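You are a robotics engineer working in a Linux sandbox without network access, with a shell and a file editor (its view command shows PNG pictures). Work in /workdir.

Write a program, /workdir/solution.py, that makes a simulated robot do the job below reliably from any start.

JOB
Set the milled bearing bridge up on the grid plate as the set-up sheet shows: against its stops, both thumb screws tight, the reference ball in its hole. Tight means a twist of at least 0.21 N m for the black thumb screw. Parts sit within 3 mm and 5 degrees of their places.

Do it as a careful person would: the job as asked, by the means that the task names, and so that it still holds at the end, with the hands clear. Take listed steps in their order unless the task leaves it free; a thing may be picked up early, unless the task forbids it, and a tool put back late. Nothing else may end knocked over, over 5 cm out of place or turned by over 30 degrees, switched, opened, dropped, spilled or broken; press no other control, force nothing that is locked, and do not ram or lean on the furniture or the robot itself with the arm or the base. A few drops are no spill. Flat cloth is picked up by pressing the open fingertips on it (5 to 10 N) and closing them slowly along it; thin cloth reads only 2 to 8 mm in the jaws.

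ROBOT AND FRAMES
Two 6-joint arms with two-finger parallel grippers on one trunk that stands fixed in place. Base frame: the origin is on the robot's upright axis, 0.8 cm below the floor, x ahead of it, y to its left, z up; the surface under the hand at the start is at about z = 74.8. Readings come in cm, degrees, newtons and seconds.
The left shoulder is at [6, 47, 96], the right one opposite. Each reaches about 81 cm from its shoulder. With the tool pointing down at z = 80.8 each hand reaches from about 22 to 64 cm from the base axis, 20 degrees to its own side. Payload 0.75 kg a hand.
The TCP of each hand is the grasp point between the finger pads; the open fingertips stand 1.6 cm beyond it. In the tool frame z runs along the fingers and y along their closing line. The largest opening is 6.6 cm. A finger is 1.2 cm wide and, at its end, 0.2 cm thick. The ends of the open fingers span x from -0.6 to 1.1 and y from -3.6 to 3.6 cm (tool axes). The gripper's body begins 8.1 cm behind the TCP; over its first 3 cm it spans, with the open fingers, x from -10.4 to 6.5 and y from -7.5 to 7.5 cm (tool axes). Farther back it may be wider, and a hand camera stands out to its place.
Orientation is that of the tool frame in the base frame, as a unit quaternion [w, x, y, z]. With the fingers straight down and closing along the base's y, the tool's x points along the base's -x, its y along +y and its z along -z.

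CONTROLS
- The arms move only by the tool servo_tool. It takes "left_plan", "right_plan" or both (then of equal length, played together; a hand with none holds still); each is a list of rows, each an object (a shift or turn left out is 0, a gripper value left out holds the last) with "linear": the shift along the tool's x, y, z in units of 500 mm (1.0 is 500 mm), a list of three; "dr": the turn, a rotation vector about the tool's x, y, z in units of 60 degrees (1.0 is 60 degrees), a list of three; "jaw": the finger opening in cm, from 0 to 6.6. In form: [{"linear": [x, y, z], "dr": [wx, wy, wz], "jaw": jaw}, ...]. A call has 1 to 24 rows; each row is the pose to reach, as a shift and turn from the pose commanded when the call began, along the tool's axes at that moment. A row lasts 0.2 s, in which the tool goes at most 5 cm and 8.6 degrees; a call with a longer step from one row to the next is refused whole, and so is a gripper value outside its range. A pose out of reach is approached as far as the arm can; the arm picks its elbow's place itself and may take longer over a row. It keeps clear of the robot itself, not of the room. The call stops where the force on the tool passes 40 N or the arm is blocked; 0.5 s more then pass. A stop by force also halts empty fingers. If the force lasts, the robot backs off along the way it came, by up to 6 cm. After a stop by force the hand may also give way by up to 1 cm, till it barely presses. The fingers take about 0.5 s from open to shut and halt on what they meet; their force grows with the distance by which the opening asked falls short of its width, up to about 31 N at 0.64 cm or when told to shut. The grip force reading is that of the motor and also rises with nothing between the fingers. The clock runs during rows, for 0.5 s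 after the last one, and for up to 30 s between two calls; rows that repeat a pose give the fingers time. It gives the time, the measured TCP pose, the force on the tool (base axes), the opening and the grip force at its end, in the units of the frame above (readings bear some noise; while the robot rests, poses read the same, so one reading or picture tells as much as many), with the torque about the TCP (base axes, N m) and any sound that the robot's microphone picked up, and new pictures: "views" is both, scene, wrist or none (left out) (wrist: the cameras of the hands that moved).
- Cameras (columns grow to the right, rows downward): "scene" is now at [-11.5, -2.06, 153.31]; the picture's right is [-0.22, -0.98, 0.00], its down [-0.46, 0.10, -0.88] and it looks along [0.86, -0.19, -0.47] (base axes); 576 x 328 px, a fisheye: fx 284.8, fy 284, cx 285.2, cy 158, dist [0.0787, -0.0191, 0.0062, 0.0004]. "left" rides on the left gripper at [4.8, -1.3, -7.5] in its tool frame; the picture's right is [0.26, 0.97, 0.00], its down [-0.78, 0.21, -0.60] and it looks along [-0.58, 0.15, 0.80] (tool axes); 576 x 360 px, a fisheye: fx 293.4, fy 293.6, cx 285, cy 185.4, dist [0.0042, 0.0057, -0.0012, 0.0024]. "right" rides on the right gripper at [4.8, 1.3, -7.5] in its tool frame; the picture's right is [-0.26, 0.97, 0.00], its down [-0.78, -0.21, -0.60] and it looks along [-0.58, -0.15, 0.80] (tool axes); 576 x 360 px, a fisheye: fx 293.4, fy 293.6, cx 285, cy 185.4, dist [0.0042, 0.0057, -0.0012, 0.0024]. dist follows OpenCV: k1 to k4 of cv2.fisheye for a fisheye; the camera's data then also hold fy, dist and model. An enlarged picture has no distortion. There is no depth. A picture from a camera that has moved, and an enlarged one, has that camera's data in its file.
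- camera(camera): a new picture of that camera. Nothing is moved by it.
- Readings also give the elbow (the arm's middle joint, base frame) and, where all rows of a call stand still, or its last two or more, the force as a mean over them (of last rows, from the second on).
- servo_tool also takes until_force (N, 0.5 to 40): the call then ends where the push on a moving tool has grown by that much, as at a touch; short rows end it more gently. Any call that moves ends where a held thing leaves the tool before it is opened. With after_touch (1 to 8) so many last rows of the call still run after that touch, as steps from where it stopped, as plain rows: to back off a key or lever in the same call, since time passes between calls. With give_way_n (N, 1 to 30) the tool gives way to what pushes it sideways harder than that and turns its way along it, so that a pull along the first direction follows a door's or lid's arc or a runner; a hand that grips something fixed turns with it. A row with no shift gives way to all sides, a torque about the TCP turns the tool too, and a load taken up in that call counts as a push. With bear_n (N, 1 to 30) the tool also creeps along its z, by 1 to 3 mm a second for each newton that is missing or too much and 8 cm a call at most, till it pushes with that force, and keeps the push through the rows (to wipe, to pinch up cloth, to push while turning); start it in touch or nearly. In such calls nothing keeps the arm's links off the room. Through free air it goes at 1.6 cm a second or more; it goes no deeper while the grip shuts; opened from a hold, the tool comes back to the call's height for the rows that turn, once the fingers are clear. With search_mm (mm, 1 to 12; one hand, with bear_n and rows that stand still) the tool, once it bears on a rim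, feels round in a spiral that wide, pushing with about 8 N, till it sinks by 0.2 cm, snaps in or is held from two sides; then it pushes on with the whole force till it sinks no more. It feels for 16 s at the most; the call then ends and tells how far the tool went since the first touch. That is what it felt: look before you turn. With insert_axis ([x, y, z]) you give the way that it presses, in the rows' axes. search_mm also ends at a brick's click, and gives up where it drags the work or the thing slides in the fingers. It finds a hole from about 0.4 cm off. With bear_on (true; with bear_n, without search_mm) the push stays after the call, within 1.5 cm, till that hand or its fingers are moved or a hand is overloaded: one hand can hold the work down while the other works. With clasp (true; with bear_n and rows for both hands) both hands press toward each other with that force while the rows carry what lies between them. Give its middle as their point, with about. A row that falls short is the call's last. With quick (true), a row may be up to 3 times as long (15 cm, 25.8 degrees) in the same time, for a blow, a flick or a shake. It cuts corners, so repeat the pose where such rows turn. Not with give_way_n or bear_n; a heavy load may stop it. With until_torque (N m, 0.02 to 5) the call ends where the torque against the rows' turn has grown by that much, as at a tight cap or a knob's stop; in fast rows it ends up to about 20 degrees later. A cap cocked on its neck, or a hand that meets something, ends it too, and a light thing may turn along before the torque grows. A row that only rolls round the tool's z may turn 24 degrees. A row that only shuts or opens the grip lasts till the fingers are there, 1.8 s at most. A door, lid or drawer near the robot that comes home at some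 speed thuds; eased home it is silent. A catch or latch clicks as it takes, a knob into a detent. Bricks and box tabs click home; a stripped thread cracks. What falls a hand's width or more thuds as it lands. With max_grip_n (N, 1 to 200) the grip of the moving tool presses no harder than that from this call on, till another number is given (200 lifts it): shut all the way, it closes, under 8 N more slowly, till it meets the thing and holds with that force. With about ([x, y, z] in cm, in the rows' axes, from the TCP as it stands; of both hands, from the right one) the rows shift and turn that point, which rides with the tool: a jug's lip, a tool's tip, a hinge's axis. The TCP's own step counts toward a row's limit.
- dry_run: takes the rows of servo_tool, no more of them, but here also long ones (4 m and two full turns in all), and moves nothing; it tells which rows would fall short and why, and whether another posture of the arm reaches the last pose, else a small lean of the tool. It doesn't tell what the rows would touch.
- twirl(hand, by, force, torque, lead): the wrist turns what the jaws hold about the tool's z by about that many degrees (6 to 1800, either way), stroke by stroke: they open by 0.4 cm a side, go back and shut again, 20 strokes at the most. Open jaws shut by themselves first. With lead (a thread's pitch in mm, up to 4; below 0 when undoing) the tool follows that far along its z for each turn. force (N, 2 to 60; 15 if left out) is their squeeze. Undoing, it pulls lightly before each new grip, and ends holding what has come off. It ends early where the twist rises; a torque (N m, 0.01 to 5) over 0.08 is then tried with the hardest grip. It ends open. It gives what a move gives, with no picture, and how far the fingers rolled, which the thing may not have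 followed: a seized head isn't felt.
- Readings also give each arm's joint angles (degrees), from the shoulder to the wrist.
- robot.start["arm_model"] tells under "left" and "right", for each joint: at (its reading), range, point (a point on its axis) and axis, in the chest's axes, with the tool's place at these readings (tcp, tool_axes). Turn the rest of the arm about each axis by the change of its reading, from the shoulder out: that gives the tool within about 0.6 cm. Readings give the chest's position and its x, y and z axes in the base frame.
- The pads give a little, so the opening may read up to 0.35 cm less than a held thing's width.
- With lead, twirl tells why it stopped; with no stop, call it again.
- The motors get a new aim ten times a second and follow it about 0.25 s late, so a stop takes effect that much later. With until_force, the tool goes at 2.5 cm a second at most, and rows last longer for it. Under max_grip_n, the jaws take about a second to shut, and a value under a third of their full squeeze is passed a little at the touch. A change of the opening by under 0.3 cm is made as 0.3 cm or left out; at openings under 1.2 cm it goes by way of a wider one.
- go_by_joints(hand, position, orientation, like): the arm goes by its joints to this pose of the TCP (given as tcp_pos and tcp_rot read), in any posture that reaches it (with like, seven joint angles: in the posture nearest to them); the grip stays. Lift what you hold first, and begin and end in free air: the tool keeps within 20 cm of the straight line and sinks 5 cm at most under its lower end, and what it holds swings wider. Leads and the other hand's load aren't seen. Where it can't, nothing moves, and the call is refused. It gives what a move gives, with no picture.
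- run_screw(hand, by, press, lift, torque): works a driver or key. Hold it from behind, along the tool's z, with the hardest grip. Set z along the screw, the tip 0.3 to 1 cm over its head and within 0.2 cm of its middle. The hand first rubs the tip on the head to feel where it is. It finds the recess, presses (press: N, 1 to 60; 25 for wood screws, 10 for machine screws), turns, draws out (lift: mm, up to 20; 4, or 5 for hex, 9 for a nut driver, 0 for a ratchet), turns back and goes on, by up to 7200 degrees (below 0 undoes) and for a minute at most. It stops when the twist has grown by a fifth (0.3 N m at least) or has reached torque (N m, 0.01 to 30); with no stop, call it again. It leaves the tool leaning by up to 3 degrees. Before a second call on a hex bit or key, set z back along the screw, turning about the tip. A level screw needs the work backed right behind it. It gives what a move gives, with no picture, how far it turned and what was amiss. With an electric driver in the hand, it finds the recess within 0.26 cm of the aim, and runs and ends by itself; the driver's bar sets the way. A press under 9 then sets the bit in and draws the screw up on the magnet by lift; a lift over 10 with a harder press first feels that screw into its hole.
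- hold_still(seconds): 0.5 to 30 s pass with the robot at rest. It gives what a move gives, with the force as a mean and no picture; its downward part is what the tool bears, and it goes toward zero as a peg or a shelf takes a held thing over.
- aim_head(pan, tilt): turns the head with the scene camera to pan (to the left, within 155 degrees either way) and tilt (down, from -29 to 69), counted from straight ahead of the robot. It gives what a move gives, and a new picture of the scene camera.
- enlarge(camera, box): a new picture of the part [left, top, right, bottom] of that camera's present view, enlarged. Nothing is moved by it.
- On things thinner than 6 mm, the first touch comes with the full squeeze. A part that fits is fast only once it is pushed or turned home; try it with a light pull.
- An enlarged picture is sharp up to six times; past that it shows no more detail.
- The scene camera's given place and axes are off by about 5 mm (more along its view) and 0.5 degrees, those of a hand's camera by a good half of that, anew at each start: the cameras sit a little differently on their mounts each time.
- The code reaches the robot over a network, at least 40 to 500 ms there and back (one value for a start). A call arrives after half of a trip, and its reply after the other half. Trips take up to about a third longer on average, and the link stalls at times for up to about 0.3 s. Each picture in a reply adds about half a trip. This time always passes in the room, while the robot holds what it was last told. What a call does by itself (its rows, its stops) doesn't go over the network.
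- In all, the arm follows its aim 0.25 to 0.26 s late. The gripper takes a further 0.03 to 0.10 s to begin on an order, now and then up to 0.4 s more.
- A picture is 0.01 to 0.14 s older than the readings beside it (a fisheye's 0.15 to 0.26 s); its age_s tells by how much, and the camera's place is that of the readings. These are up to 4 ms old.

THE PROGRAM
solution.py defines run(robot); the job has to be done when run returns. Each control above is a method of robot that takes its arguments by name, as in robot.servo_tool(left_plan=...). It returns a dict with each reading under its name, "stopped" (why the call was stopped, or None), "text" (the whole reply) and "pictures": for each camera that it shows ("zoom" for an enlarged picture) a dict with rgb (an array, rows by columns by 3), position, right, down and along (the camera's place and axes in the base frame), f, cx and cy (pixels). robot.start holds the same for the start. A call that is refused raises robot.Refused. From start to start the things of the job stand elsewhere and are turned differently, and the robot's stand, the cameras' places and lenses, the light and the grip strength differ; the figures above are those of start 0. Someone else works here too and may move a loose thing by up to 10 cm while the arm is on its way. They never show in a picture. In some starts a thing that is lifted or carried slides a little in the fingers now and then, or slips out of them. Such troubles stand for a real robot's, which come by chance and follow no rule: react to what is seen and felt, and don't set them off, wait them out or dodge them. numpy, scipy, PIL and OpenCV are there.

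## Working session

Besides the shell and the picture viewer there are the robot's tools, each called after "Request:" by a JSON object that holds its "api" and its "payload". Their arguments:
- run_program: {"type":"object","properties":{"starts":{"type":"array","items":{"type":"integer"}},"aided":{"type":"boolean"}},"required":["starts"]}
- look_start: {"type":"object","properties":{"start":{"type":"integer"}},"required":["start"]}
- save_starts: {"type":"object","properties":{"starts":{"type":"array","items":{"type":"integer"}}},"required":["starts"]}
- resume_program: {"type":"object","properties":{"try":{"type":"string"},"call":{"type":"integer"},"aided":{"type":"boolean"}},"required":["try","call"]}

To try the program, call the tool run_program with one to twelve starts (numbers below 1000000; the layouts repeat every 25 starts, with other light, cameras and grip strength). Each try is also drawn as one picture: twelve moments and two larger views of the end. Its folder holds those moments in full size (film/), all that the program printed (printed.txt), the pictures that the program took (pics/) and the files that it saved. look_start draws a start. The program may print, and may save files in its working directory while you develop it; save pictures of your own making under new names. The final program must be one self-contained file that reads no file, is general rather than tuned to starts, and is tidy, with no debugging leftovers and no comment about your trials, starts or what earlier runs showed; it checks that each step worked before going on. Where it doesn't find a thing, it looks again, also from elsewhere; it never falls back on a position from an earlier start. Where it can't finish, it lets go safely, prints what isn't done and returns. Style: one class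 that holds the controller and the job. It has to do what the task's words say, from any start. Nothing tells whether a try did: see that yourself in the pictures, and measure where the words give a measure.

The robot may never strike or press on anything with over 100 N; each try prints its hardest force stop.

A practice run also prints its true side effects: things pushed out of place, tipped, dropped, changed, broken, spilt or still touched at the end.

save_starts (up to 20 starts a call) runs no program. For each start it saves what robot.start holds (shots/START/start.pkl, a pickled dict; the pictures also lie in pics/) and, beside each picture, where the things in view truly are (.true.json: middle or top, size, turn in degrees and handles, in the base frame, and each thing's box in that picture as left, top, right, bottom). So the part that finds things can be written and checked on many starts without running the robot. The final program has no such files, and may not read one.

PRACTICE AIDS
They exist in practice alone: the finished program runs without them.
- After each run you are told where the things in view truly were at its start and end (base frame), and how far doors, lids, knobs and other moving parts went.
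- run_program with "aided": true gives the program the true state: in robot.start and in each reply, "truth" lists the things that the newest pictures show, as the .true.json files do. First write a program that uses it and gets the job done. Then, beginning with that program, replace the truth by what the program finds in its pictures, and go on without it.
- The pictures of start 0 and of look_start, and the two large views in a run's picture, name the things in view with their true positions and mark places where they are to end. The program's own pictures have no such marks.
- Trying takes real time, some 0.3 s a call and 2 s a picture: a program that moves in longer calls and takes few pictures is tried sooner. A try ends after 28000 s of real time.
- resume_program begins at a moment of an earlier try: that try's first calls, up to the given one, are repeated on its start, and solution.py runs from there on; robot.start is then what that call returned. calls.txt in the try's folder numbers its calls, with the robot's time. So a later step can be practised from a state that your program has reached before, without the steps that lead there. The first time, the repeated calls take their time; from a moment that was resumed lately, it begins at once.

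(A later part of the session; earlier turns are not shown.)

```bash
cd /workdir && diff -r dev/src_v5 dev/src; cat dev/e15.py
```

```text
diff -r dev/src_v5/20_shapes.py dev/src/20_shapes.py
72a73,74
> SLAB = shape(SHAPES["bridge"].solids[0])
> DECK = shape(box((-40, 17.9), (-60.6, 60.6), (76.9, 83)))       # the robot's, in its base frame, as the arms keep off it
diff -r dev/src_v5/40_fit.py dev/src/40_fit.py
49,51c49,52
< def agreement(line, spots, slack):
<     """How well an outline, moved to these pixels, lies on the picture's edges and round its colour (0 to 1)."""
<     apart, masks = edge_map(line.shot)
---
> def lookup(stack, layer, spots):
>     column, row = np.moveaxis(np.clip(spots + 0.5, 0, np.array(stack.shape[:0:-1]) - 1).astype(int), -1, 0)
>     return stack[layer, row, column]
> 
53,55c54,56
<     def lookup(stack, layer, where):
<         column, row = np.moveaxis(np.clip(where + 0.5, 0, np.array(stack.shape[:0:-1]) - 1).astype(int), -1, 0)
<         return stack[layer, row, column]
---
> def closeness(line, spots, slack):
>     """How well each point of an outline, moved to these pixels, lies on an edge of the picture (0 to 1)."""
>     return np.exp(-0.5 * (lookup(edge_map(line.shot)[0], line.bins, spots) / slack) ** 2)
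57,58c58,61
<     edges = np.exp(-0.5 * (lookup(apart, line.bins, spots) / slack) ** 2).mean(-1)
<     tinted = line.colours > 0
---
> 
> def agreement(line, spots, slack):
>     """How well an outline, moved to these pixels, lies on the picture's edges and round its colour (0 to 1)."""
>     edges, tinted = closeness(line, spots, slack).mean(-1), line.colours > 0
62c65
<     return edges * np.clip(0.15 + 1.3 * lookup(masks, line.colours[tinted], within).mean(-1), 0, 1)
---
>     return edges * np.clip(0.15 + 1.3 * lookup(edge_map(line.shot)[1], line.colours[tinted], within).mean(-1), 0, 1)
89a93,114
> 
> 
> def peeping(shot, edge, obstacles):
>     """The pose of the bridge's slab if the picture shows both sides of a corner of it, or else None.
> 
>     The corner is looked for in front of the edge, a frame whose x leads out from under what hides the rest.
>     """
>     shifts = np.arange(-3, 3, 0.15)[:, None] * edge[:3, 1]
>     best, record = None, 3
>     for R, out, along in product(rot("z", np.arange(0, 180, 4)), np.arange(0, 8, 0.2), (-6, 0, 6)):
>         corner = R @ SLAB.corners[np.argmax(SLAB.corners @ R[0])]
>         pose = edge @ frame([out - corner[0], along - corner[1], 0], R)
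>         line = trace(body(SLAB, pose), shot, [], border=-999)
>         if len(line.spots) >= 12:
>             spots = pixels(shot, line.points + shifts[:, None])
>             votes = closeness(line, spots, 0.1 * line.scale) * inside(shot, spots) - 0.45
>             end = np.abs(at(inverse(pose), line.points)[:, 0]) > SLAB.corners[:, 0].max() - 0.01
>             merit = np.sqrt((votes @ end).clip(0) * (votes @ ~end).clip(0))
>             pose = frame(shifts[merit.argmax()]) @ pose
>             if merit.max() > record and distance_to(obstacles, at(pose, SLAB.skin)).min() > 0:
>                 best, record = pose, merit.max()
>     return best
diff -r dev/src_v5/50_control.py dev/src/50_control.py
91a92,93
>             if f" {len(plan)} (row " in reply["text"]:      # the last row fell short
>                 self.steady(arm)
diff -r dev/src_v5/60_see.py dev/src/60_see.py
238a239,255
>     def deck_edges(self, arm):
>         """Frames on the bench under the edge of the robot's deck, x outward, where it juts over the work near this arm."""
>         edges = arm.root @ frame(-arm.shoulder) @ np.array(
>             [frame([x, arm.side * y, 75], rot("z", arm.side * yaw))
>              for x, y, yaw in ((17.9, 53, 0), (17.9, 38, 0), (11, 60.6, 90), (-4, 60.6, 90))])
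>         return [frame([*edge[:2, 3], BENCH], rot("z", bearing(edge[:3, 0]))) for edge in edges if edge[1, 3] > -32]
> 
>     def peek(self, arm, edge):
>         """Looks for the bridge under this edge of the deck. Gives its slab's pose or None."""
>         T = edge @ frame([7, 0, 9.5], pointing(0, -35))
>         if comfort(self.joints(arm, T)) < 0 or clearance(self.bodies(None) + self.fences, T, hand_balls(0)) < 1:
>             return None
>         self.travel(arm, T, 0)
>         shot = self.zoom(self.view(arm), at(edge, [[2, -11, 0], [2, 11, 0]]))
>         shot.screens.append(body(DECK, arm.root @ frame(-arm.shoulder)))
>         return peeping(shot, edge, [self.fixed[0], *self.fixed[2:]])
> 
diff -r dev/src_v5/70_job.py dev/src/70_job.py
101a102,128
>     def haul(self, arm, pose, edge):
>         """Tool poses that drag the slab by a corner from under this edge, and whether they lead to open bench.
> 
>         Where the fingertips only just get onto the corner, they draw it out a little, to get on better next time.
>         """
>         deck, balls = [body(DECK, arm.root @ frame(-arm.shoulder))], hand_balls(0)
>         headings = bearing(edge[:3, 0]) + np.arange(-70, 71, 5)
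>         ways = rot("z", headings)[:, None, :, 0] * np.arange(2, 25, 2)[:, None]
>         room = distance_to([self.fixed[0], *self.fixed[2:]], ways[:, :, None] + at(pose, SLAB.skin), 1.5).min(2)
>         ends = pose[:3, 3] + ways
>         merit = (distance_to(deck, ends + 5 * UP, 7.5) + 4 * np.minimum.accumulate(room, 1)
>                  - (length(ways) + length(ends)) / 15)
>         way = ways.reshape(-1, 3)[merit.argmax()]
>         corner = SLAB.corners[np.argmax(at(pose, SLAB.corners) @ (edge[:3, 0] + UP))]
>         turns = np.array([pointing(heading, tilt) @ rot("z", roll) for heading, tilt, roll
>                           in product(headings, range(-52, -15, 4), self.rolls)])
>         for inset, part in [(1.4, 1), (1.1, 1)] + [(inset, 0.3) for inset in np.arange(1.4, 0.15, -0.1)]:
>             points = at(pose, corner - inset * np.sign(corner) * [1, 1, 0]) + np.linspace(0, part * way, 9)
>             tools = frame(points, turns[:, None]) @ frame(-self.tip)
>             q = self.joints(arm, tools)
>             spare = np.min([comfort(q) / 20, clearance(self.bodies(None) + self.fences[:1], tools, balls) - 0.6,
>                             clearance([body(DECK)], frame(arm.shoulder) @ forward(q), balls),
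>                             clearance(deck, tools, balls)], (0, 2))
>             if spare.max() > 0:
>                 return tools[spare.argmax()], part == 1
>         return None, False
> 
212a240,265
>     def drag(self, arm, start, end):
>         """Sets the shut fingertips down at the tool's pose start, and draws them to the end, pressing down."""
>         back = -unit(start[:3, 2] * [1, 1, 0])
>         self.travel(arm, frame(2.5 * back + 7 * UP) @ start, 0)
>         self.glide(arm, frame(1.5 * back + 1.5 * UP) @ start, raised(start, 0.4), pace=0.4)
>         path = self.line(arm, self.tool(arm), start, end, pace=0.4)
>         self.play(arm, [(aim, 0) for aim in self.aims(arm, path)[1:] + yielding(path, -7 * UP)])
>         self.glide(arm, frame(back + 2 * UP) @ end)
> 
>     def uncover(self, part):
>         """Drags the bridge from under the robot's deck if the fingertips can get at it. Tells whether they did."""
>         part.pose = None
>         for arm, edge in [(arm, edge) for arm in self.hands() for edge in self.deck_edges(arm)]:
>             arm.fix = np.eye(4)
>             for _ in range(4):
>                 pose = self.peek(arm, edge)
>                 tools, clear = (None, False) if pose is None else self.haul(arm, pose, edge)
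>                 if tools is None:
>                     break
>                 self.drag(arm, tools[0], tools[-1])
>                 if clear:
>                     part.last = tools[-1] @ inverse(tools[0]) @ pose
>                     return True
>                 edge = edge @ frame([0, at(inverse(edge), tools[-1][:3, 3])[1], 0])
>         return False
> 
324c377
<         return False
---
>         return spare[0].kind == "bridge" and self.uncover(spare[0])
TRUE={5:(25.4,-16.73,-6.53),41:(25.95,-13.82,13.72),574:(21.96,-15.45,-.55),502:(28.01,-15.8,33.46)}
_peeping=peeping
def peeping(shot,edge,obstacles):
    t=time.process_time(); pose=_peeping(shot,edge,obstacles); job=JOB[0]; keep('peek',job,shots=[shot],pose=pose,edge=edge)
    say('#%d PEEK'%job.robot.n,'%.0fs'%(time.process_time()-t),None if pose is None else (six(pose)[[0,1,5]],at(inverse(edge)@pose,SLAB.corners)[:,0].max().round(1)),truth(job)); return pose
def truth(job): return [(x['centre'],x['yaw']) for x in job.robot.last['truth'] if 'bridge' in x['name']]
_drag=SetUp.drag
def drag(s,arm,a,b):
    g=s.glide; D=frame(arm.shoulder)@inverse(arm.root); say('  DRAG',at(D@a,TIPS),at(D@b,TIPS),'tilt %.0f'%(180-lean(a)),s.joints(arm,a).round(0))
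    def glide(*p,**k):
        if len(p)==2: s.st(arm,'end',s.tool(arm)[:3,3]-b[:3,3]); keep('end',s,shots=[s.snap(arm)]); say(truth(s))
        g(*p,**k)
        if len(p)==3: s.st(arm,'on',s.tool(arm)[:3,3]-a[:3,3]); keep('on',s,shots=[s.snap(arm)])
    s.glide=glide
    s.rolls,s.tip=((0,),np.array([-.22,0,1.6])) if len(s.rolls)==2 else ((90,-90),np.array([.28,0,1.73]))
    try: _drag(s,arm,a,b)
    finally: del s.glide
Dev.drag=drag; Dev.rolls,Dev.tip=(90,-90),np.array([.28,0,1.73])
def run(robot):
    job=Dev(Logged(robot)); JOB.append(job)
    try:
        job.prepare(); checkpoint(job,'p'); p=job.parts[6]; p.goal=SHEET[6][2]
        if job.uncover(p):
            job.uncover(p)
    except Exception: print(traceback.format_exc()[-600:])
    dump(job)
```

```bash
cd /workdir && cat dev/src/00_head.py dev/src/10_geom.py dev/src/20_shapes.py dev/src/45_grips.py
```

```text
"""Sets the bearing bridge up on the grid plate, as the set-up sheet shows.

Lengths are in cm and angles in degrees. Poses are 4 x 4 matrices in the plate's frame: origin in the
middle of the hole grid on the plate's top, x from column A to H, y from row 1 to 5, z up.
"""
from itertools import product
from types import SimpleNamespace as Record

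import cv2
import numpy as np
from scipy.optimize import least_squares
from scipy.spatial import ConvexHull
from scipy.spatial.transform import Rotation


# ---------------------------------------------------------------- poses

def rot(axis, angle):
    """Rotation matrix about x, y or z; an array of angles gives an array of matrices."""
    angle = np.radians(angle)
    k = "xyz".index(axis)
    i, j = (k + 1) % 3, (k + 2) % 3
    R = np.zeros(np.shape(angle) + (3, 3))
    R[..., k, k] = 1
    R[..., i, i] = R[..., j, j] = np.cos(angle)
    R[..., j, i] = np.sin(angle)
    R[..., i, j] = -R[..., j, i]
    return R


def frame(place=(0, 0, 0), R=np.eye(3)):
    T = np.zeros(np.broadcast_shapes(np.shape(place)[:-1], R.shape[:-2]) + (4, 4))
    T[..., :3, :3], T[..., :3, 3], T[..., 3, 3] = R, place, 1
    return T


def inverse(T):
    return np.linalg.inv(T)


def at(T, points):
    """Where points, given in the frame T, lie; with an array of frames, for each of them."""
    shift = T[:3, 3] if T.ndim == 2 else T[..., None, :3, 3]
    return np.asarray(points, float) @ np.swapaxes(T[..., :3, :3], -1, -2) + shift


def turn_vector(R):
    return Rotation.from_matrix(R).as_rotvec(degrees=True)


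def nudge(numbers):
    """The pose that shifts by the first three numbers and turns by the last three; six() undoes it."""
    return frame(numbers[:3], Rotation.from_rotvec(np.array(numbers[3:], float), degrees=True).as_matrix())


def six(T):
    return np.concatenate([T[..., :3, 3], turn_vector(T[..., :3, :3])], -1)


def length(v):
    return np.linalg.norm(v, axis=-1)


def unit(v):
    return v / (length(v)[..., None] + 1e-12)


def wrap(angle):
    return (angle + 180) % 360 - 180


def bearing(v):
    return np.degrees(np.arctan2(v[..., 1], v[..., 0]))


def lean(T):
    return np.degrees(np.arccos(np.clip(T[2, 2], -1, 1)))


def raised(T, height):
    return frame([0, 0, height]) @ T


def pointing(heading, tilt):
    """Tool orientation: fingers tilted from straight down toward the heading, closing line level."""
    return rot("z", heading) @ rot("y", -np.asarray(tilt)) @ np.diag([-1.0, 1, -1])


def eased(count):
    """A column of fractions up to 1 that sets off and arrives gently."""
    return (1 - np.cos(np.linspace(0, np.pi, count + 1)[1:, None])) / 2


def between(A, B, step, turn):
    """Poses on the straight way from A (left out) to B."""
    shift, swing = B[:3, 3] - A[:3, 3], turn_vector(B[:3, :3] @ A[:3, :3].T)
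    part = eased(int(max(length(shift) / step, length(swing) / turn)) + 2)
    return frame(A[:3, 3] + part * shift, Rotation.from_rotvec(part * swing, degrees=True).as_matrix() @ A[:3, :3])


# ---------------------------------------------------------------- the arms

UPPER_ARM = np.array([5.955, 0, 30.0])
FOREARM, HAND = 30.0, 19.974
FLANGE = np.array([[0, 0, 1.0], [0, 1, 0], [-1, 0, 0]])
LOWEST_AIM = np.array([-173, -100, 17, -173, -103, -173])
HIGHEST_AIM = np.array([173, 69.3, 176, 173, 124, 173])
FOLDED, SWUNG_BACK = np.array([[60.0, -30, 118, 0, 90, 0], [125, 35, 55, 0, 80, 0]])
STRAIN = -2.7                       # the least comfort that is put up with where there is no other way
OPEN = 6.6
SHOULDER = np.array([0, 1.0, 0, 0, 0, 0])
UP = np.array([0, 0, 1.0])
GIVE = np.array([0.6, 0.3, 0.3, 2.0, 1.0, 2.0])          # degrees that a joint yields per N m


def forward(q):
    """Tool pose, counted from the shoulder, at the joint angles q."""
    R = rot("z", q[..., 0]) @ rot("y", q[..., 1])
    place = R @ UPPER_ARM
    R = R @ rot("y", q[..., 2] - 90)
    place = place + R[..., 0] * FOREARM
    R = R @ rot("x", q[..., 3]) @ rot("y", q[..., 4]) @ rot("x", q[..., 5])
    return frame(place + R[..., 0] * HAND, R @ FLANGE)


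def backward(T):
    """Joint angles (elbow up, wrist bent down) for a tool pose, or for as far toward it as the arm reaches."""
    wrist = T[..., :3, 3] - T[..., :3, 2] * HAND
    upper, span = length(UPPER_ARM), np.clip(length(wrist), 10, 60.47)
    crank = np.degrees(np.arctan2(UPPER_ARM[0], UPPER_ARM[2]))
    rise = np.arcsin(unit(wrist)[..., 2]) + np.arccos((upper**2 + span**2 - FOREARM**2) / (2 * upper * span))
    bend = np.arccos((upper**2 + FOREARM**2 - span**2) / (2 * upper * FOREARM))
    waist, shoulder, elbow = bearing(wrist), 90 - crank - np.degrees(rise), 180 + crank - np.degrees(bend)
    M = rot("y", 90 - shoulder - elbow) @ rot("z", -waist) @ T[..., :3, :3] @ FLANGE.T
    wrist = [np.arctan2(M[..., 1, 0], -M[..., 2, 0]), np.arccos(np.clip(M[..., 0, 0], -1, 1)),
             np.arctan2(M[..., 0, 1], M[..., 0, 2])]
    return np.stack([waist, shoulder, elbow, *np.degrees(wrist)], -1)


def weight_torques(q):
    """Torque (N m) with which the arm's own weight turns each joint."""
    upper, slope = rot("y", q[..., 1]), rot("y", q[..., 1] + q[..., 2] - 90)
    roll = slope @ rot("x", q[..., 3])
    hand = np.cross(roll @ rot("y", q[..., 4]) @ rot("x", q[..., 5]) @ [10.4, 0, 1.7], [0, 0, -0.0944])
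    elbow = 4.19 * slope[..., 0, 0] + hand[..., 1]
    shoulder = (upper @ [1.153, 0, 6.752])[..., 0] + elbow
    none = np.zeros_like(elbow)
    return np.stack([none, shoulder, elbow, (hand * roll[..., 0]).sum(-1), (hand * roll[..., 1]).sum(-1), none], -1)


def trailing(torques, way):
    """How far each joint comes to rest from its aim, under these torques, after moving that way."""
    sag = np.array([0, 0.135, 0.11, 0.7, 0.25, 0]) * torques
    friction = np.array([0.12, 0.2, 0.17, 0.13, 0.18, 0.12]) + 0.075 * np.abs(torques)
    return sag - way * friction


def aims_along(start, path):
    """Aims that lead the joints along the path, each ahead of its joint by the sag and the friction."""
    path = np.vstack([start, path])
    steps = np.diff(path, axis=0)
    ways = np.clip(steps / (0.08 * np.abs(steps).max(1, keepdims=True) + 1e-6), -1, 1)
    return path - trailing(weight_torques(path), np.vstack([ways[0], ways]))


def yielding(q, force):
    """How far past the angles q to aim so that the tool pushes with this force (N, along the base's axes)."""
    moves = forward(q[..., None, :] + 0.01 * np.eye(6))[..., :3, 3] - forward(q)[..., None, :3, 3]
    return GIVE * np.degrees(moves @ force)


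def comfort(q):
    """Degrees left to the nearest joint limit, the stretched elbow or the straight wrist; below 0 if there are none."""
    return np.minimum(q - [-150, -60, 24, -140, 16, -160], [150, 66, 150, 140, 115, 160] - q).min(-1)


def sweep(start, end):
    """Joint angles that lead evenly from start (left out) to end."""
    poses = forward(np.linspace(start, end, 11))
    steps = inverse(poses[:-1]) @ poses[1:]
    count = max(length(steps[:, :3, 3]).sum() / 2.2, length(turn_vector(steps[:, :3, :3])).sum() / 4.5,
                np.abs(end - start).max() / 8)
    return start + (end - start) * eased(int(count) + 3)


# ---------------------------------------------------------------- shapes

COLOURS = [None, "blue", "red", "yellow", "black"]


def solid(points, colour=None):
    """Convex solid: its planes, and its edges with the normals of the two faces that meet there."""
    points = np.asarray(points, float)
    hull = ConvexHull(points)
    ends, faces = [], []
    for face, neighbours in enumerate(hull.neighbors):
        for k, other in enumerate(neighbours):
            normals = hull.equations[[face, other], :3]
            if face < other and normals[0] @ normals[1] < 0.9999:
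                ends.append(points[np.delete(hull.simplices[face], k)])
                faces.append(normals)
    middle = (points.min(0) + points.max(0)) / 2
    return Record(planes=np.unique(hull.equations.round(5), axis=0), ends=np.array(ends), faces=np.array(faces),
                  corners=points[hull.vertices], middle=middle, radius=length(points - middle).max(),
                  colour=COLOURS.index(colour))


def box(xs, ys, zs, colour=None, bevel=0.0):
    corners = np.array(list(product(xs, ys, zs)), float)
    inward = np.sign(corners.mean(0) - corners) * bevel
    return solid(np.concatenate([corners + inward * way for way in 1 - np.eye(3)]), colour)


def circle(radius, x, y, z, count=32):
    return rot("z", np.arange(count) * 360 / count) @ [radius * 1.002, 0, 0] + [x, y, z]


def turned(profile, colour=None, x=0, y=0):
    """Solid of revolution about an upright axis, from pairs of radius and height."""
    return solid(np.concatenate([circle(radius, x, y, z) for radius, z in profile]), colour)


def shape(*solids, rings=()):
    """A thing's solids, and the rims (radius, x, y, z) of the holes in its top."""
    corners = np.concatenate([piece.corners for piece in solids])
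    skin = np.concatenate([np.linspace(*piece.ends.swapaxes(0, 1), 12).reshape(-1, 3) for piece in solids])
    return Record(solids=solids, rings=rings, corners=corners, middle=(corners.min(0) + corners.max(0)) / 2,
                  skin=skin[np.unique(skin.round(), axis=0, return_index=True)[1]])


def finger(side, gap):
    outline = [(-0.22, 1.6, 0, 0.15), (0.78, 1.6, 0, 0.15), (-2.3, -3.6, 0.52, 2.5), (1.75, -3.6, 0.52, 2.5),
               (-2.95, -5.2, 0.68, 2.75), (2.04, -5.2, 0.68, 2.75)]
    blade = [(x, side * (gap / 2 + y), z) for x, z, *faces in outline for y in faces]
    root = box((-2.95, 2.75), (side * (gap / 2 + 0.6), side * (gap / 2 + 2.8)), (-7.0, -4.0))
    return solid(blade), root


SPIGOT = turned([(0.26, -1.1), (0.39, -0.95), (0.39, 0)])
SHAPES = {
    "support": shape(turned([(0.75, 0), (0.8, 0.05), (0.8, 1.85), (0.72, 2.0)], "blue"), SPIGOT),
    "pin": shape(turned([(0.55, 0), (0.6, 0.05), (0.6, 3.75), (0.45, 4.0)], "red"), SPIGOT),
    "ball": shape(turned([(1.25 * np.sin(a), 4.7 - 1.25 * np.cos(a)) for a in np.linspace(0.1, 3.04, 16)]),
                  turned([(0.81, 0), (0.81, 1.71)]), turned([(0.81, 1.71), (0.35, 2.62)]),
                  turned([(0.35, 2.3), (0.35, 3.6)]), SPIGOT),
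    "clamp": shape(box((-0.9, 5.4), (-1, 1), (3.2, 4.2), "yellow", 0.1),
                   box((-0.9, 0.9), (-1, 1), (0, 3.25), "yellow", 0.05),
                   SPIGOT, rings=[(0.45, 3, 0, 4.08), (0.58, 3, 0, 4.2)]),
    "screw": shape(turned([(1.39, 0.83), (1.39, 2.15)], "black"), turned([(0.78, 0), (0.78, 0.9)], "black"),
                   turned([(0.3, -4.7), (0.39, -4.58), (0.39, 0.1)])),
    "bridge": shape(box((-6.83, 6.83), (-2.87, 2.87), (0, 1.2)), turned([(2.15, 1.2), (2.15, 3.15), (2.07, 3.23)], x=2.07),
                    box((-1.83, 0.3), (-0.37, 0.37), (1.2, 2.22)),
                    rings=[(1.31, 2.07, 0, 3.23), (0.49, -3.02, 1.31, 1.2), (0.49, -3.02, -1.31, 1.2)]),
}
ROUND = ("support", "pin", "ball", "screw")
PLATE = shape(box((-13.3, 13.3), (-8.8, 8.3), (-3, 0)))
SLAB = shape(SHAPES["bridge"].solids[0])
DECK = shape(box((-40, 17.9), (-60.6, 60.6), (76.9, 83)))       # the robot's, in its base frame, as the arms keep off it
BENCH = -2.05
GROUND = shape(box((-150, 150), (-100, 100), (-20, 0)))
HOLES = {f"{letter}{row + 1}": np.array([3 * (column - 3.5), 3 * (row - 2), 0])
         for column, letter in enumerate("ABCDEFGH") for row in range(5)}
GRID = np.array(list(HOLES.values()))
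BORE, CHAMFER = 0.41, 0.1


def body(form, pose=np.eye(4)):
    return Record(shape=form, pose=pose)


def fingers(gap, pose):
    return body(shape(*finger(1, gap), *finger(-1, gap)), pose)


def distance_to(bodies, points, far=3.8):
    """Distance of each point from the nearest body (below 0 inside), cut off at far."""
    flat = points.reshape(-1, 3)
    nearest = np.full(len(flat), far)
    for thing in bodies:
        local = at(inverse(thing.pose), flat)
        for piece in thing.shape.solids:
            near = np.flatnonzero(length(local - piece.middle) < piece.radius + far)
            outside = (local[near] @ piece.planes[:, :3].T + piece.planes[:, 3]).max(1)
            nearest[near] = np.minimum(nearest[near], outside)
    return nearest.reshape(points.shape[:-1])


def hidden_by(bodies, eye, points, margin):
    """Which points the bodies, grown by the margin, hide from the eye."""
    hidden = np.zeros(len(points), bool)
    for thing in bodies:
        back = inverse(thing.pose)
        start, ends = at(back, eye), at(back, points)
        for piece in thing.shape.solids:
            offset = piece.middle - start
            if (unit(ends - start) @ offset).max() ** 2 < offset @ offset - (piece.radius + 0.2) ** 2:
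                continue
            height = piece.planes[:, :3] @ start + piece.planes[:, 3] - margin
            slope = (ends - start) @ piece.planes[:, :3].T
            cut = -height / np.where(np.abs(slope) < 1e-9, 1e-9, slope)
            enter, leave = np.where(slope < 0, cut, 0).max(1), np.where(slope >= 0, cut, 1).min(1)
            hidden |= enter < np.minimum(leave, 1 - 3 * max(margin, 0) / length(ends - start))
    return hidden


def outline(thing, eye, count):
    """Points on the thing's edges that face the eye, in its own frame.

    With each come the edge's direction, the way out of the silhouette (zero on inner edges) and its colour.
    """
    eye = at(inverse(thing.pose), eye)
    edges = []
    for piece in thing.shape.solids:
        facing = np.einsum("efk,ek->ef", piece.faces, eye - piece.ends[:, 0]) > 0
        rim = facing[:, 0] != facing[:, 1]
        keep = rim | facing.all(1) & ((piece.faces[:, 0] * piece.faces[:, 1]).sum(1) < 0.85)
        edges.append((piece.ends[keep], (piece.faces.sum(1) * rim[:, None])[keep], np.full(keep.sum(), piece.colour)))
    for radius, x, y, z in thing.shape.rings:
        if eye[2] > z + 1:
            ring = circle(radius, x, y, z)
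            edges.append((np.stack([ring, np.roll(ring, 1, 0)], 1), np.zeros_like(ring), np.zeros(len(ring), int)))
    ends, out, colours = (np.concatenate(part) for part in zip(*edges))
    spans = ends[:, 1] - ends[:, 0]
    total = np.cumsum(length(spans))
    marks = (np.arange(count) + 0.5) * total[-1] / count
    k = np.searchsorted(total, marks)
    return ends[k, 1] - unit(spans[k]) * (total[k] - marks)[:, None], unit(spans[k]), out[k], colours[k]


# ---------------------------------------------------------------- the set-up sheet, and ways to hold and rest the parts

SHEET = ([("support", hole, frame(HOLES[hole])) for hole in ("C3", "F3", "D2")]
         + [("pin", hole, frame(HOLES[hole])) for hole in ("C4", "F4", "B2")]
         + [("bridge", "the stops", frame([-0.05, -0.5, 2]))]
         + [("clamp", hole, frame(HOLES[hole], rot("z", yaw))) for hole, yaw in (("A3", 0), ("H3", 180))]
         + [("screw", hole, frame(HOLES[hole] + [0, 0, 4.2])) for hole in ("B3", "G3")]
         + [("ball", "H5", frame(HOLES["H5"]))])
PITCH, THREAD = 0.125, 0.5          # the thumb screws' pitch, and how far they go in by turning
TWIST = 0.22                        # N m that a tight thumb screw has to withstand
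BRIDGE_WEIGHT = 1.6                 # N
RACKED = ("support", "pin", "ball")

# Where a part is held: the point, the hand's heading, how far the fingertips pass the point, and the width there.
HOLDS = {"support": [((0, 0, 1.45), 0, 0.9, 1.6)],
         "pin": [((0, 0, 2.9), 0, 1.3, 1.2)],
         "ball": [((0, 0, 4.7), 0, 1.4, 2.4)],
         "screw": [((0, 0, 1.6), 0, 0.9, 2.8)],
         "bridge": [((2.07, 0, 2.6), heading, 1.0, 4.4) for heading in range(0, 360, 10)],
         "clamp": [((1.2, 0, 3.8), 0, 1.1, 2.0), ((1.2, 0, 3.8), 180, 1.1, 2.0),
                   ((2.25, 0, 4.0), 90, 0.45, 6.3), ((2.25, 0, 4.0), 270, 0.45, 6.3)]}
# Roll and pitch in which a part lies still on a flat top.
RESTS = {"support": [(0, 90), (0, 180)], "pin": [(0, 90)], "ball": [(0, 84.6)], "screw": [(0, 79.3), (0, 180)],
         "bridge": [(0, 0)], "clamp": [(90, 0), (-90, 0), (0, 39), (0, -90), (0, 180)]}
# Height of a part's origin in its holder, and in a spare hole of the plate.
STORED = {"support": -0.3, "pin": -0.3, "ball": -0.3, "clamp": -0.3, "screw": 3.4, "bridge": BENCH}
PLUGGED = {"support": 0, "pin": 0, "ball": 0, "clamp": 0, "screw": 3.3}
TIPS = np.array([0.28, 0, 1.6])     # between the fingertips, in the tool's frame


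def hand_balls(gap):
    """Balls (x, y, z and radius, in the tool's frame) that stand for the hand at this opening."""
    blade = [(x, gap / 2 + y, 1.6 - back, 0) for back in (0, 0.7, 1.5, 2.5, 3.7, 5.2, 6.8)
             for x in np.linspace(-0.22 - 0.4 * back, 0.78 + 0.19 * back, 2 if back < 1 else 3)
             for y in (0.1 * back, min(0.15 + 0.45 * back, 2.75))]
    housing = [(-0.2, 1.5, -9, 1.9), (-0.2, 4, -9, 1.9), (-0.2, 6.2, -9, 2.0), (5.3, 1.4, -8.25, 1.7),
               (-9.6, 1, -11.3, 2.4), (0, 1.5, -14, 2.4), (0, 1.5, -19, 2.4)]
    half = np.array(blade + housing)
    return np.vstack([half, half * [1, -1, 1, 1]])


def clearance(bodies, tools, balls):
    return (distance_to(bodies, at(tools, balls[..., :3])) - balls[..., 3]).min(-1)


def grip_at(pose, width, cost, play=1.4):
    """A grip: the tool's pose in the part's frame, the part's width there, and how awkward it is."""
    opening = min(width + play, OPEN)
    return Record(pose=pose, width=width, opening=opening, balls=hand_balls(opening), cost=cost + (opening == OPEN))


def grips_for(kind):
    grips = []
    for (point, heading, reach, width), tilt, side, shallow in product(
            HOLDS[kind], (5, 18, 30, 38, 45, 52, 58, 90, 110, 128, 140), (1, -1), (False, True)):
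        pose = frame(point, pointing(heading, side * tilt)) @ frame([0, 0, 0.25 if shallow else reach] - TIPS)
        if clearance([body(SHAPES[kind])], pose, hand_balls(width + 0.3)) > 0.06:
            grips.append(grip_at(pose, width, min((tilt - 22) ** 2 / 700, 2) + 2 * shallow + (side < 0)))
    return grips


def rests(kind, ground, step):
    """The poses, at all yaws, in which a part may lie at the origin of a top at that height."""
    form = SHAPES[kind]
    turns = [rot("z", yaw) @ rot("y", pitch) @ rot("x", roll)
             for roll, pitch in RESTS[kind] for yaw in range(0, 1 if pitch == 180 and kind in ROUND else 360, step)]
    return [frame([*-(R @ form.middle)[:2], ground - (form.corners @ R[2]).min()], R) for R in turns]


def holder(kind, poses):
    """The holder of the parts that are stored at these poses."""
    pose = poses[0] if kind == "clamp" else frame(poses[0][:3, 3])
    places = at(inverse(pose), np.array(poses)[:, :3, 3])
    xs, ys, _ = zip(places.min(0) - 2.7, places.max(0) + 2.7)
    if kind == "clamp":
        return body(shape(box((xs[0], 7.2), ys, (-3, 0)), box((4.2, 5.55), (ys[0] + 1, ys[1] - 1), (0, 3.2))), pose)
    return body(shape(box(xs, ys, (-7, 0))), pose)


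def alike(kind, pose):
    """The poses of a part that cannot be told from this one."""
    return pose @ frame(R=rot("z", np.arange(0, 360 if kind in ROUND else 1, 10)))


def stop_gaps(goal, pose):
    """How far the bridge at this pose stays off each of the pins that it touches at its goal."""
    points = np.array([[-6.85, -2.5, 0.6], [-4.45, 2.9, 0.6], [4.55, 2.9, 0.6]])
    return ((at(inverse(goal) @ pose, points) - points) * [[1, 0, 0], [0, -1, 0], [0, -1, 0]]).sum(1)


def pivot_of(thing, axes=np.eye(3)):
    """A frame at the thing's middle with these axes, given in the thing's frame."""
    return frame(thing.shape.middle, thing.pose[:3, :3].T @ axes)
```

```bash
cd /workdir && cat dev/src/50_control.py dev/src/60_see.py
```

```text
# ---------------------------------------------------------------- the controller and the job

class SetUp:
    """The controller and the job. A step that does not work raises RuntimeError and is tried again."""

    def __init__(self, robot):
        self.robot = robot
        self.arms = [Record(name=name, side=side, root=np.eye(4), offset=np.zeros(6), flex=np.zeros(6), fix=np.eye(4),
                            shoulder=np.add(robot.start["chest position"], robot.start["arm_model"][name]["point"][1]),
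                            lens=picture(robot.start["pictures"][name]), views=[],
                            aim=None, jaw=OPEN, wide=OPEN, load=None, parked=False)
                     for name, side in (("left", 1), ("right", -1))]
        self.note(robot.start)
        for arm in self.arms:
            arm.mount = arm.told_mount = inverse(arm.told) @ arm.lens.given
        self.rest = FOLDED              # how an arm waits
        self.base = None                # the robot's base frame
        self.scene = None               # the head camera's view
        self.fixed = [body(PLATE), body(GROUND, frame([0, 0, BENCH]))]
        self.fences = [body(GROUND, frame([0, 8.5, BENCH], rot("x", 63)))]      # the sheets that stand behind the plate
        self.parts = [Record(kind=kind, shape=SHAPES[kind], grips=grips_for(kind),
                             pose=None, home=None, last=None, in_hand=None, goal=None, done=False)
                      for kind, _, _ in SHEET]

    # ------------------------------------------------------------ readings

    def call(self, control, **arguments):
        try:
            reply = getattr(self.robot, control)(**arguments)
        except self.robot.Refused as refusal:
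            raise RuntimeError(f"{control} was refused: {refusal}") from refusal
        self.note(reply)
        return reply

    def note(self, reply):
        for arm in self.arms:
            if f"{arm.name}_tcp_pos" in reply:
                w, *xyz = reply[f"{arm.name}_tcp_rot"]
                arm.told = frame(reply[f"{arm.name}_tcp_pos"], Rotation.from_quat([*xyz, w]).as_matrix())
                arm.q = backward(frame(-arm.shoulder) @ arm.told)
                arm.gap = reply[f"{arm.name}_finger_gap"]
                arm.wrench = np.r_[reply[f"{arm.name}_wrist_force"], reply[f"{arm.name}_ft_torque"]]

    def tool(self, arm, q=None):
        """Where the tool truly is when the joints read q."""
        q = arm.q if q is None else q
        return arm.fix @ arm.root @ forward(q + arm.offset + arm.flex * weight_torques(q))

    def joints(self, arm, T):
        """What the joints read when the tool truly is at T."""
        q = backward(inverse(arm.fix @ arm.root) @ T) - arm.offset
        return q - arm.flex * weight_torques(q)

    # ------------------------------------------------------------ moving

    def jump(self, arm, q):
        """Sends the arm to the aim q by an absolute order, so that its aim is known afterwards."""
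        T = frame(arm.shoulder) @ forward(q)
        like = np.insert(q * [-arm.side, 1, 1, -arm.side, 1, -arm.side], 2, 0)
        self.call("go_by_joints", hand=arm.name, position=T[:3, 3].tolist(), like=like.tolist(),
                  orientation=np.roll(Rotation.from_matrix(T[:3, :3]).as_quat(), 1).tolist())
        arm.aim = np.array(q, float)

    def steady(self, arm):
        """Makes the arm's aim known again after a stop."""
        self.jump(arm, arm.q - trailing(weight_torques(arm.q), 0))

    def play(self, arm, rows, **options):
        """Runs rows of joint aims and jaw openings. Tells whether the twist ended them."""
        steps, last = [], arm.aim
        for aim, jaw in rows:
            aim = np.clip(aim, LOWEST_AIM, HIGHEST_AIM)
            step = inverse(forward(last)) @ forward(aim)
            count = int(max(length(step[:3, 3]) / 4.5, length(turn_vector(step[:3, :3])) / 7.5)) + 1
            steps += [(last + (aim - last) * (k + 1) / count, jaw) for k in range(count)]
            last = aim
        arm.parked = False
        for first in range(0, len(steps), 24):
            part = steps[first:first + 24]
            moves = inverse(forward(arm.aim)) @ forward(np.array([aim for aim, _ in part]))
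            plan = [{"linear": (T[:3, 3] / 50).tolist(), "dr": (turn_vector(T[:3, :3]) / 60).tolist(), "jaw": float(jaw)}
                    for T, (_, jaw) in zip(moves, part)]
            reply = self.call("servo_tool", **{f"{arm.name}_plan": plan}, **options)
            arm.aim, arm.jaw = part[-1]
            if reply["stopped"]:
                for each in self.arms:
                    each.aim = each.q
                if "until_torque" not in options:
                    raise RuntimeError(f"the {arm.name} arm was stopped: {reply['stopped']}")
                return True
            if f" {len(plan)} (row " in reply["text"]:      # the last row fell short
                self.steady(arm)
        return False

    def aims(self, arm, path):
        weight = BRIDGE_WEIGHT if arm.load and arm.load.kind == "bridge" else 0
        return list(aims_along(arm.q, path) + yielding(np.vstack([arm.q, path]), [0, 0, weight]))

    def drive(self, arm, path, jaw=None):
        self.play(arm, [(aim, arm.jaw if jaw is None else jaw) for aim in self.aims(arm, path)])

    def line(self, arm, *poses, pace=0.6):
        """Joint angles that lead the tool straight from each pose to the next, by about pace cm a row."""
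        legs = [between(A, B, pace, 4 * pace) for A, B in zip(poses, poses[1:]) if not np.allclose(A, B)]
        return self.joints(arm, np.concatenate([*legs, poses[-1][None]]))

    def glide(self, arm, *poses, pace=0.6):
        self.drive(arm, self.line(arm, self.tool(arm), *poses, pace=pace))

    def jaws(self, arm, jaw, **options):
        self.play(arm, [(arm.aim, jaw)] * 2, **options)

    def bodies(self, without):
        return self.fixed + [part for part in self.parts if part.pose is not None and part is not without]

    def travel(self, arm, T, jaw=None):
        """Goes up, across and down to T, no higher than it takes to clear everything."""
        for other in self.arms:
            if other is not arm:
                self.park(other)
        here, balls = self.tool(arm), hand_balls(max(arm.gap, jaw or 0))
        if arm.load:
            balls = np.vstack([balls, np.pad(at(arm.load.in_hand, arm.load.shape.skin), ((0, 0), (0, 1)))])
        for level in min(here[2, 3], T[2, 3]) + np.arange(0, 16, 1.5):
            A, B = (raised(X, max(level - X[2, 3], 0)) for X in (here, T))
            start, end = self.joints(arm, A), self.joints(arm, B)
            if clearance(self.bodies(None) + self.fences, self.tool(arm, np.linspace(start, end, 40)), balls).min() > 1.3:
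                break
        self.drive(arm, np.vstack([self.line(arm, here, A, pace=1.2), sweep(start, end), self.line(arm, B, T, pace=1.2)]), jaw)

    def settle(self, arm, T, point, slack, height=0.7, way=UP):
        """Comes down to T; where that point of the tool ends beside the way through its place, it tries again."""
        aimed = T
        for attempt in range(6):
            self.glide(arm, raised(aimed, height), aimed, pace=0.5)
            miss = at(T, point) - at(self.tool(arm), point)
            aside = miss - way * miss[2] / way[2]
            if max(abs(T[:3, 1] @ aside) / slack, length(aside) / max(slack, 0.12)) < 1 + attempt / 5:
                break
            aimed = frame(miss / (attempt + 1.7)) @ aimed

    def sink(self, arm, height, push=0.0, short=0.65):
        """Goes on straight down till the TCP is at that height, and presses for a moment with that force."""
        here = self.tool(arm)
        path = self.line(arm, here, raised(here, height - here[2, 3]), pace=0.35)
        aims = self.aims(arm, path)
        if push:
            aims[-1:-1] = [aims[-2] + yielding(path[-1], -push * part * UP) for part in (0.5, 1, 1, 1, 0.3)]
        self.play(arm, [(aim, arm.jaw) for aim in aims])
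        if self.tool(arm)[2, 3] > height + short:
            raise RuntimeError(f"the {arm.name} hand did not get down")

    def dip(self, arm, angle):
        """Lowers the arm by the shoulder alone: joints that stick and slip in turn would make the tool waver."""
        path = arm.q + SHOULDER * angle * np.vstack([eased(4), 1])
        self.play(arm, [(np.where(SHOULDER, aim, arm.aim), arm.jaw) for aim in self.aims(arm, path)])

    def rise(self, arm):
        here = self.tool(arm)
        if arm.views and here[2, 3] < 13:
            self.glide(arm, raised(here, 14 - here[2, 3]), pace=1.0)

    def park(self, arm):
        if not arm.parked:
            self.rise(arm)
            rest = self.rest * [arm.side, 1, 1, 1, 1, 1]
            for q in np.linspace(arm.q, rest, int(abs(rest[0] - arm.q[0]) / 80) + 2)[1:]:
                self.jump(arm, q)
            arm.parked, arm.fix = True, np.eye(4)

    # ------------------------------------------------------------ looking

    def snap(self, arm):
        shot = picture(self.call("camera", camera=arm.name)["pictures"][arm.name])
        shot.camera, shot.pose, shot.screens = arm.name, self.tool(arm) @ arm.mount, [fingers(arm.gap, self.tool(arm))]
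        return shot

    def view(self, arm):
        """The hand camera's present view, without a new picture."""
        return Record(**dict(vars(arm.lens), camera=arm.name, given=arm.told @ arm.told_mount,
                             pose=self.tool(arm) @ arm.mount, screens=[fingers(arm.gap, self.tool(arm))]))

    def zoom(self, view, points, border=8):
        """An enlarged picture of the part of this view that shows the points."""
        spots = pixels(view, points)
        size = np.array(view.rgb.shape[1::-1])
        side = int(np.clip(np.ptp(spots, axis=0).max() + 2 * border, 96, size[1]))
        corner = np.clip((spots.min(0) + spots.max(0) - side) / 2, 0, size - side).astype(int)
        reply = self.call("enlarge", camera=view.camera, box=[*corner.tolist(), *(corner + side).tolist()])
        shot = picture(reply["pictures"]["zoom"])
        shot.camera, shot.screens = view.camera, view.screens
        shot.pose = view.pose @ frame(R=view.given[:3, :3].T @ shot.given[:3, :3])
        return shot

    def turn_head(self, pan, tilt):
        shot = picture(self.call("aim_head", pan=float(pan), tilt=float(tilt))["pictures"]["scene"])
        shot.camera, shot.pose = "scene", shot.given
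        return shot

    def find_plate(self):
        """Finds the grid plate with the head's camera, and a way for the arms to wait that leaves it in view."""
        for (tilt, rest), pan in product(((52, FOLDED), (48, SWUNG_BACK), (44, FOLDED)), (0, -45, 45, -80, 80)):
            if pan == 0:
                self.rest = rest
                for arm in self.arms:
                    arm.parked = False
                    self.park(arm)
            view = self.turn_head(pan, tilt)
            guesses = plate_guesses(view, 76)
            for plate in [T for T in guesses if abs(bearing(T[:3, 3] - view.given[:3, 3]) - pan) < 27][:2]:
                view.pose = inverse(plate) @ view.given
                shot = self.zoom(view, GRID)
                match = search_grid(shot, np.zeros(3), [1.2, 1.8, 0.5], [0.3, 0.3, 3])
                if match and match.used.sum() >= 36:
                    view.pose = match.pose @ inverse(shot.pose) @ view.pose
                    plate = view.given @ inverse(view.pose)
                    self.scene, self.base = view, inverse(frame(plate[:3, 3], rot("z", bearing(plate[:3, 0]))))
                    self.fences.append(body(shape(box((-40, 18.5), (-61.5, 61.5), (76, 85))), self.base))  # the robot's deck
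                    return
        raise RuntimeError("the grid plate was not found")

    def vantage(self, arm, point, swerve, tilt, roll, distance):
        """A pose of the tool from which the hand's camera sees the point, or None."""
        R = pointing(bearing(point - arm.root[:3, 3]) + swerve, tilt) @ rot("z", roll)
        T = frame(point - at(frame(R=R) @ arm.mount, [0, -0.12 * distance, distance]), R)
        T[2, 3] = max(T[2, 3], 11)
        for _ in range(12):
            if comfort(self.joints(arm, T)) > 0 and clearance(self.fences, T, hand_balls(OPEN)) > 1:
                return T
            T[:2, 3] += 1.5 * unit(arm.root[:2, 3] - T[:2, 3])
        return None

    def calibrate(self, arm):
        """Fits the arm's stand, its joints' errors and its camera's seat to all its views of the grid."""
        q = np.array([view.q for view in arm.views])
        seen = inverse(np.array([view.pose for view in arm.views]))
        floor = np.diag([0.015] * 3 + [0.05] * 3) ** 2
        weights = inverse(np.linalg.cholesky(np.array([view.spread + floor for view in arm.views])))
        doubt = np.r_[0.8, 0.8, 0.8, 0.1, 0.1, 0.6, 1, 1, 1, 3, 3, 3, 0, 0.05, 0.05, 0.2, 0.2, 0, [0.3] * 6]

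        def misfit(x):
            stand, arm.offset, arm.flex, seat = (x * doubt).reshape(4, 6)
            arm.root, arm.mount = nudge(stand) @ self.base @ frame(arm.shoulder), arm.told_mount @ nudge(seat)
            return np.r_[(weights @ six(seen @ self.tool(arm, q) @ arm.mount)[..., None]).ravel(), x]

        misfit(least_squares(misfit, np.zeros(24)).x)

    def learn_arm(self, arm):
        """Looks at the empty plate from several sides to learn where this hand truly goes."""
        arm.root = self.base @ frame(arm.shoulder)
        if length(arm.root[:2, 3]) > 92:
            return
        for way in ((0, 10, 0, 24), (35, 12, 0, 25), (-35, 12, 0, 25), (0, 22, 0, 36),
                    (0, 15, 45, 24), (0, 15, -45, 24), (0, 30, 0, 15)):
            T = self.vantage(arm, np.zeros(3), *way)
            if T is None:
                continue
            self.travel(arm, T, OPEN)
            shot = self.snap(arm)
            doubt = 0.4 if arm.views else 1
            match = search_grid(shot, self.tool(arm)[:3, 3], [0.6 * doubt] * 3, [2.5 * doubt] * 3)
            if match and match.used.sum() >= 18:
                match.q = arm.q
                arm.views.append(match)
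                self.calibrate(arm)

    def hands(self):
        return [arm for arm in self.arms if len(arm.views) >= 4]

    def check_grid(self, arm):
        """Corrects the hand's place by the holes that it sees from where it is, and gives that picture."""
        shot = self.snap(arm)
        match = match_grid(shot, *dark_spots(shot), shot.pose, (8, 4, 2))
        if match and match.used.sum() >= 6 and match.error < 0.6:
            doubt = np.diag([0.1] * 3 + [0.2] * 3) ** 2
            pose = shot.pose @ nudge(doubt @ inverse(doubt + 2 * match.spread) @ six(inverse(shot.pose) @ match.pose))
            arm.fix, shot.pose = pose @ inverse(shot.pose) @ arm.fix, pose
        return shot

    def vacant(self, part, pose):
        """Whether no other part of the same kind is known to be at that pose."""
        return all(length(at(pose, part.shape.middle) - at(other.pose, part.shape.middle)) > 1.2 for other in self.parts
                   if other.kind == part.kind and other.pose is not None and other is not part)

    def look_at(self, arm, part, pose, doubt, pivot, sure=0.42):
        """The pose, near the expected one, in which the hand's camera shows the part; None if it does not."""
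        shot = self.zoom(self.view(arm), at(pose, part.shape.skin), 8 + 40 * max(doubt[:3]))
        best = None
        for width in (1, 2.5, 1.5):
            fit = fit_body(body(part.shape, best.pose if width == 1.5 else pose), [shot], width * np.array(doubt),
                           self.bodies(part), pivot)
            if best is None or fit.merit > best.merit + 0.02:
                best = fit
            if best.merit > 0.68:
                break
        return best.pose if best.merit > sure and self.vacant(part, best.pose) else None

    def spot(self, arm, part, doubt):
        """Measures where a part rests."""
        part.last = part.pose
        part.pose = self.look_at(arm, part, part.pose, [doubt, doubt, 0.15, 1.5, 1.5, 3], pivot_of(part))
        if part.pose is None:
            raise RuntimeError(f"the {part.kind} is not where it was expected")

    def spot_in_hand(self, arm, part):
        """Measures how a part sits in the fingers."""
        pose = self.look_at(arm, part, self.tool(arm) @ part.in_hand, [0.18, 0.08, 0.18, 1.5, 5, 1.5],
                            inverse(part.in_hand) @ frame(TIPS / 2))
        if pose is None:
            raise RuntimeError(f"the {part.kind} is not seen in the fingers")
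        part.in_hand = inverse(self.tool(arm)) @ pose

    def hover(self, point, distance, tilts):
        """Brings the nearest hand that can see the point over it, and gives that arm; None if neither can."""
        for arm, tilt in product(sorted(self.hands(), key=lambda arm: length(arm.root[:3, 3] - point)), tilts):
            T = self.vantage(arm, point, 0, tilt, 0, distance)
            if T is not None:
                self.travel(arm, T, OPEN)
                return arm
        return None

    def overview(self, points):
        """An enlarged picture from the head's camera, with the arms out of its way."""
        for arm in self.arms:
            self.park(arm)
        return self.zoom(self.scene, points)

    def survey(self, near):
        """Pictures of the bench, nearest to that place first: from the head's camera, then from the hands'."""
        def places(us, vs):
            return sorted((np.array([u, v, 0.0]) for u in us for v in vs), key=lambda place: length(place - near))

        for place in places((-27, 0, 27), (-8,)) + places((-36, -12, 12, 36), (-24,)) + places((-50, -14, 14, 50), (-2,)):
            yield self.overview([place])
        for place in places((-30, -10, 10, 30), (-18, 2)):
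            arm = self.hover(place, 24, (-10, -30, -50))
            if arm:
                yield self.snap(arm)

    def candidates(self, shot, part, count):
        """Poses in which the picture shows a part like this one that is not known yet, the surest first.

        A part that has not been seen so far is looked for in its holder, a lost one in any pose.
        """
        kind, form, lost = part.kind, part.shape, part.last is not None
        heights = {(STORED[kind], STORED[kind])}
        if lost:
            heights |= {(part.goal[2, 3], 0), (PLUGGED.get(kind, 0), 0)}
        stances = [(frame([0, 0, height], rot("z", yaw)), ground)
                   for height, ground in heights for yaw in range(0, 1 if kind in ROUND else 360, 10)]
        if lost:
            for ground in (BENCH, 0, 3.2):
                stances += [(pose, ground) for pose in rests(kind, ground, 10)]
                stances.append((frame((ground - form.corners[:, 2].min()) * UP), ground))
            stances += [(frame((PLUGGED.get(kind, 1) + 0.7) * UP, rot("z", yaw) @ rot("y", tilt) @ rot("z", -yaw)), 0)
                        for yaw in range(0, 360, 30) for tilt in (10, 22)]

        def wanted(places, ground):
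            beside = distance_to([self.fixed[0], *self.fixed[2:]], places * [1, 1, 0] - [0, 0, 1.5])
            return (places[:, 1] < 8.5 + 6 * lost) & ((not lost) | (beside > -1 if ground == BENCH else beside < 1))

        def apart(A, B):
            return length(at(A, form.skin) - at(B, form.skin)).max()

        known = [other for other in self.parts if other.pose is not None]
        doubt = [0.3, 0.3, 0.3, 6, 6, 6] if lost else [0.25, 0.25, 0.05, 0, 0, 5]
        tried, fits = [], []
        for merit, pose, ground in sightings(form, stances, shot, wanted):
            if merit < 0.5 or len(tried) > count + 3:
                break
            if all(apart(pose, other) > 2.5 for other in tried) and distance_to(known, at(pose, form.middle)) > 0.8:
                tried.append(pose)
                thing = body(form, pose)
                fits.append(fit_body(thing, [shot], doubt, [body(GROUND, frame([0, 0, ground])), *known], pivot_of(thing)))
        return [fit.pose for fit in sorted(fits, key=lambda fit: -fit.merit - 0.25 * fit.shown) if fit.merit > 0.57]

    def confirm(self, part, shot):
        """Looks again at a part that was sighted in this picture, and forgets it if it is not there.

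        A lost part is measured from close by; one in its holder only needs a picture that does not cut it off.
        """
        middle = at(part.pose, part.shape.middle)
        if part.last is not None:
            arm = self.hover(middle, 19, (15, 30, -15, -40))
            part.pose = arm and self.look_at(arm, part, part.pose, [0.3, 0.3, 0.8, 5, 5, 5],
                                             pivot_of(part, shot.pose[:3, :3]), 0.5)
        elif shot.camera == "scene" and not inside(shot, pixels(shot, at(part.pose, part.shape.skin)), 20).all():
            part.pose = None
            poses = self.candidates(self.overview([middle]), part, 1)
            part.pose = next((pose for pose in poses if self.vacant(part, pose)), None)

    def find(self, parts):
        """Looks for these parts till all are found or there is nowhere left to look from."""
        for shot in self.survey(np.zeros(3) if parts[0].last is None else parts[0].last[:3, 3]):
            for kind in SHAPES:
                missing = [part for part in parts if part.kind == kind and part.pose is None]
                for pose in self.candidates(shot, missing[0], len(missing)) if missing else ():
                    if missing and self.vacant(missing[0], pose):
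                        missing[0].pose = pose
                        self.confirm(missing[0], shot)
                        missing = [part for part in missing if part.pose is None]
            if all(part.pose is not None for part in parts):
                return
        for part in parts:
            if part.pose is None and part.last is None:
                part.last = np.eye(4)

    def deck_edges(self, arm):
        """Frames on the bench under the edge of the robot's deck, x outward, where it juts over the work near this arm."""
        edges = arm.root @ frame(-arm.shoulder) @ np.array(
            [frame([x, arm.side * y, 75], rot("z", arm.side * yaw))
             for x, y, yaw in ((17.9, 53, 0), (17.9, 38, 0), (11, 60.6, 90), (-4, 60.6, 90))])
        return [frame([*edge[:2, 3], BENCH], rot("z", bearing(edge[:3, 0]))) for edge in edges if edge[1, 3] > -32]

    def peek(self, arm, edge):
        """Looks for the bridge under this edge of the deck. Gives its slab's pose or None."""
        T = edge @ frame([7, 0, 9.5], pointing(0, -35))
        if comfort(self.joints(arm, T)) < 0 or clearance(self.bodies(None) + self.fences, T, hand_balls(0)) < 1:
            return None
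        self.travel(arm, T, 0)
        shot = self.zoom(self.view(arm), at(edge, [[2, -11, 0], [2, 11, 0]]))
        shot.screens.append(body(DECK, arm.root @ frame(-arm.shoulder)))
        return peeping(shot, edge, [self.fixed[0], *self.fixed[2:]])

    def review(self, parts):
        """Measures parts on the plate with the head's camera. One that it does not show there is lost."""
        shot = self.overview(GRID)
        for part in parts:
            fit = fit_body(part, [shot], [0.15, 0.15, 0.03, 1, 1, 2], self.bodies(part), pivot_of(part))
            part.last, part.pose = part.pose, fit.pose if fit.merit > 0.4 else None
```

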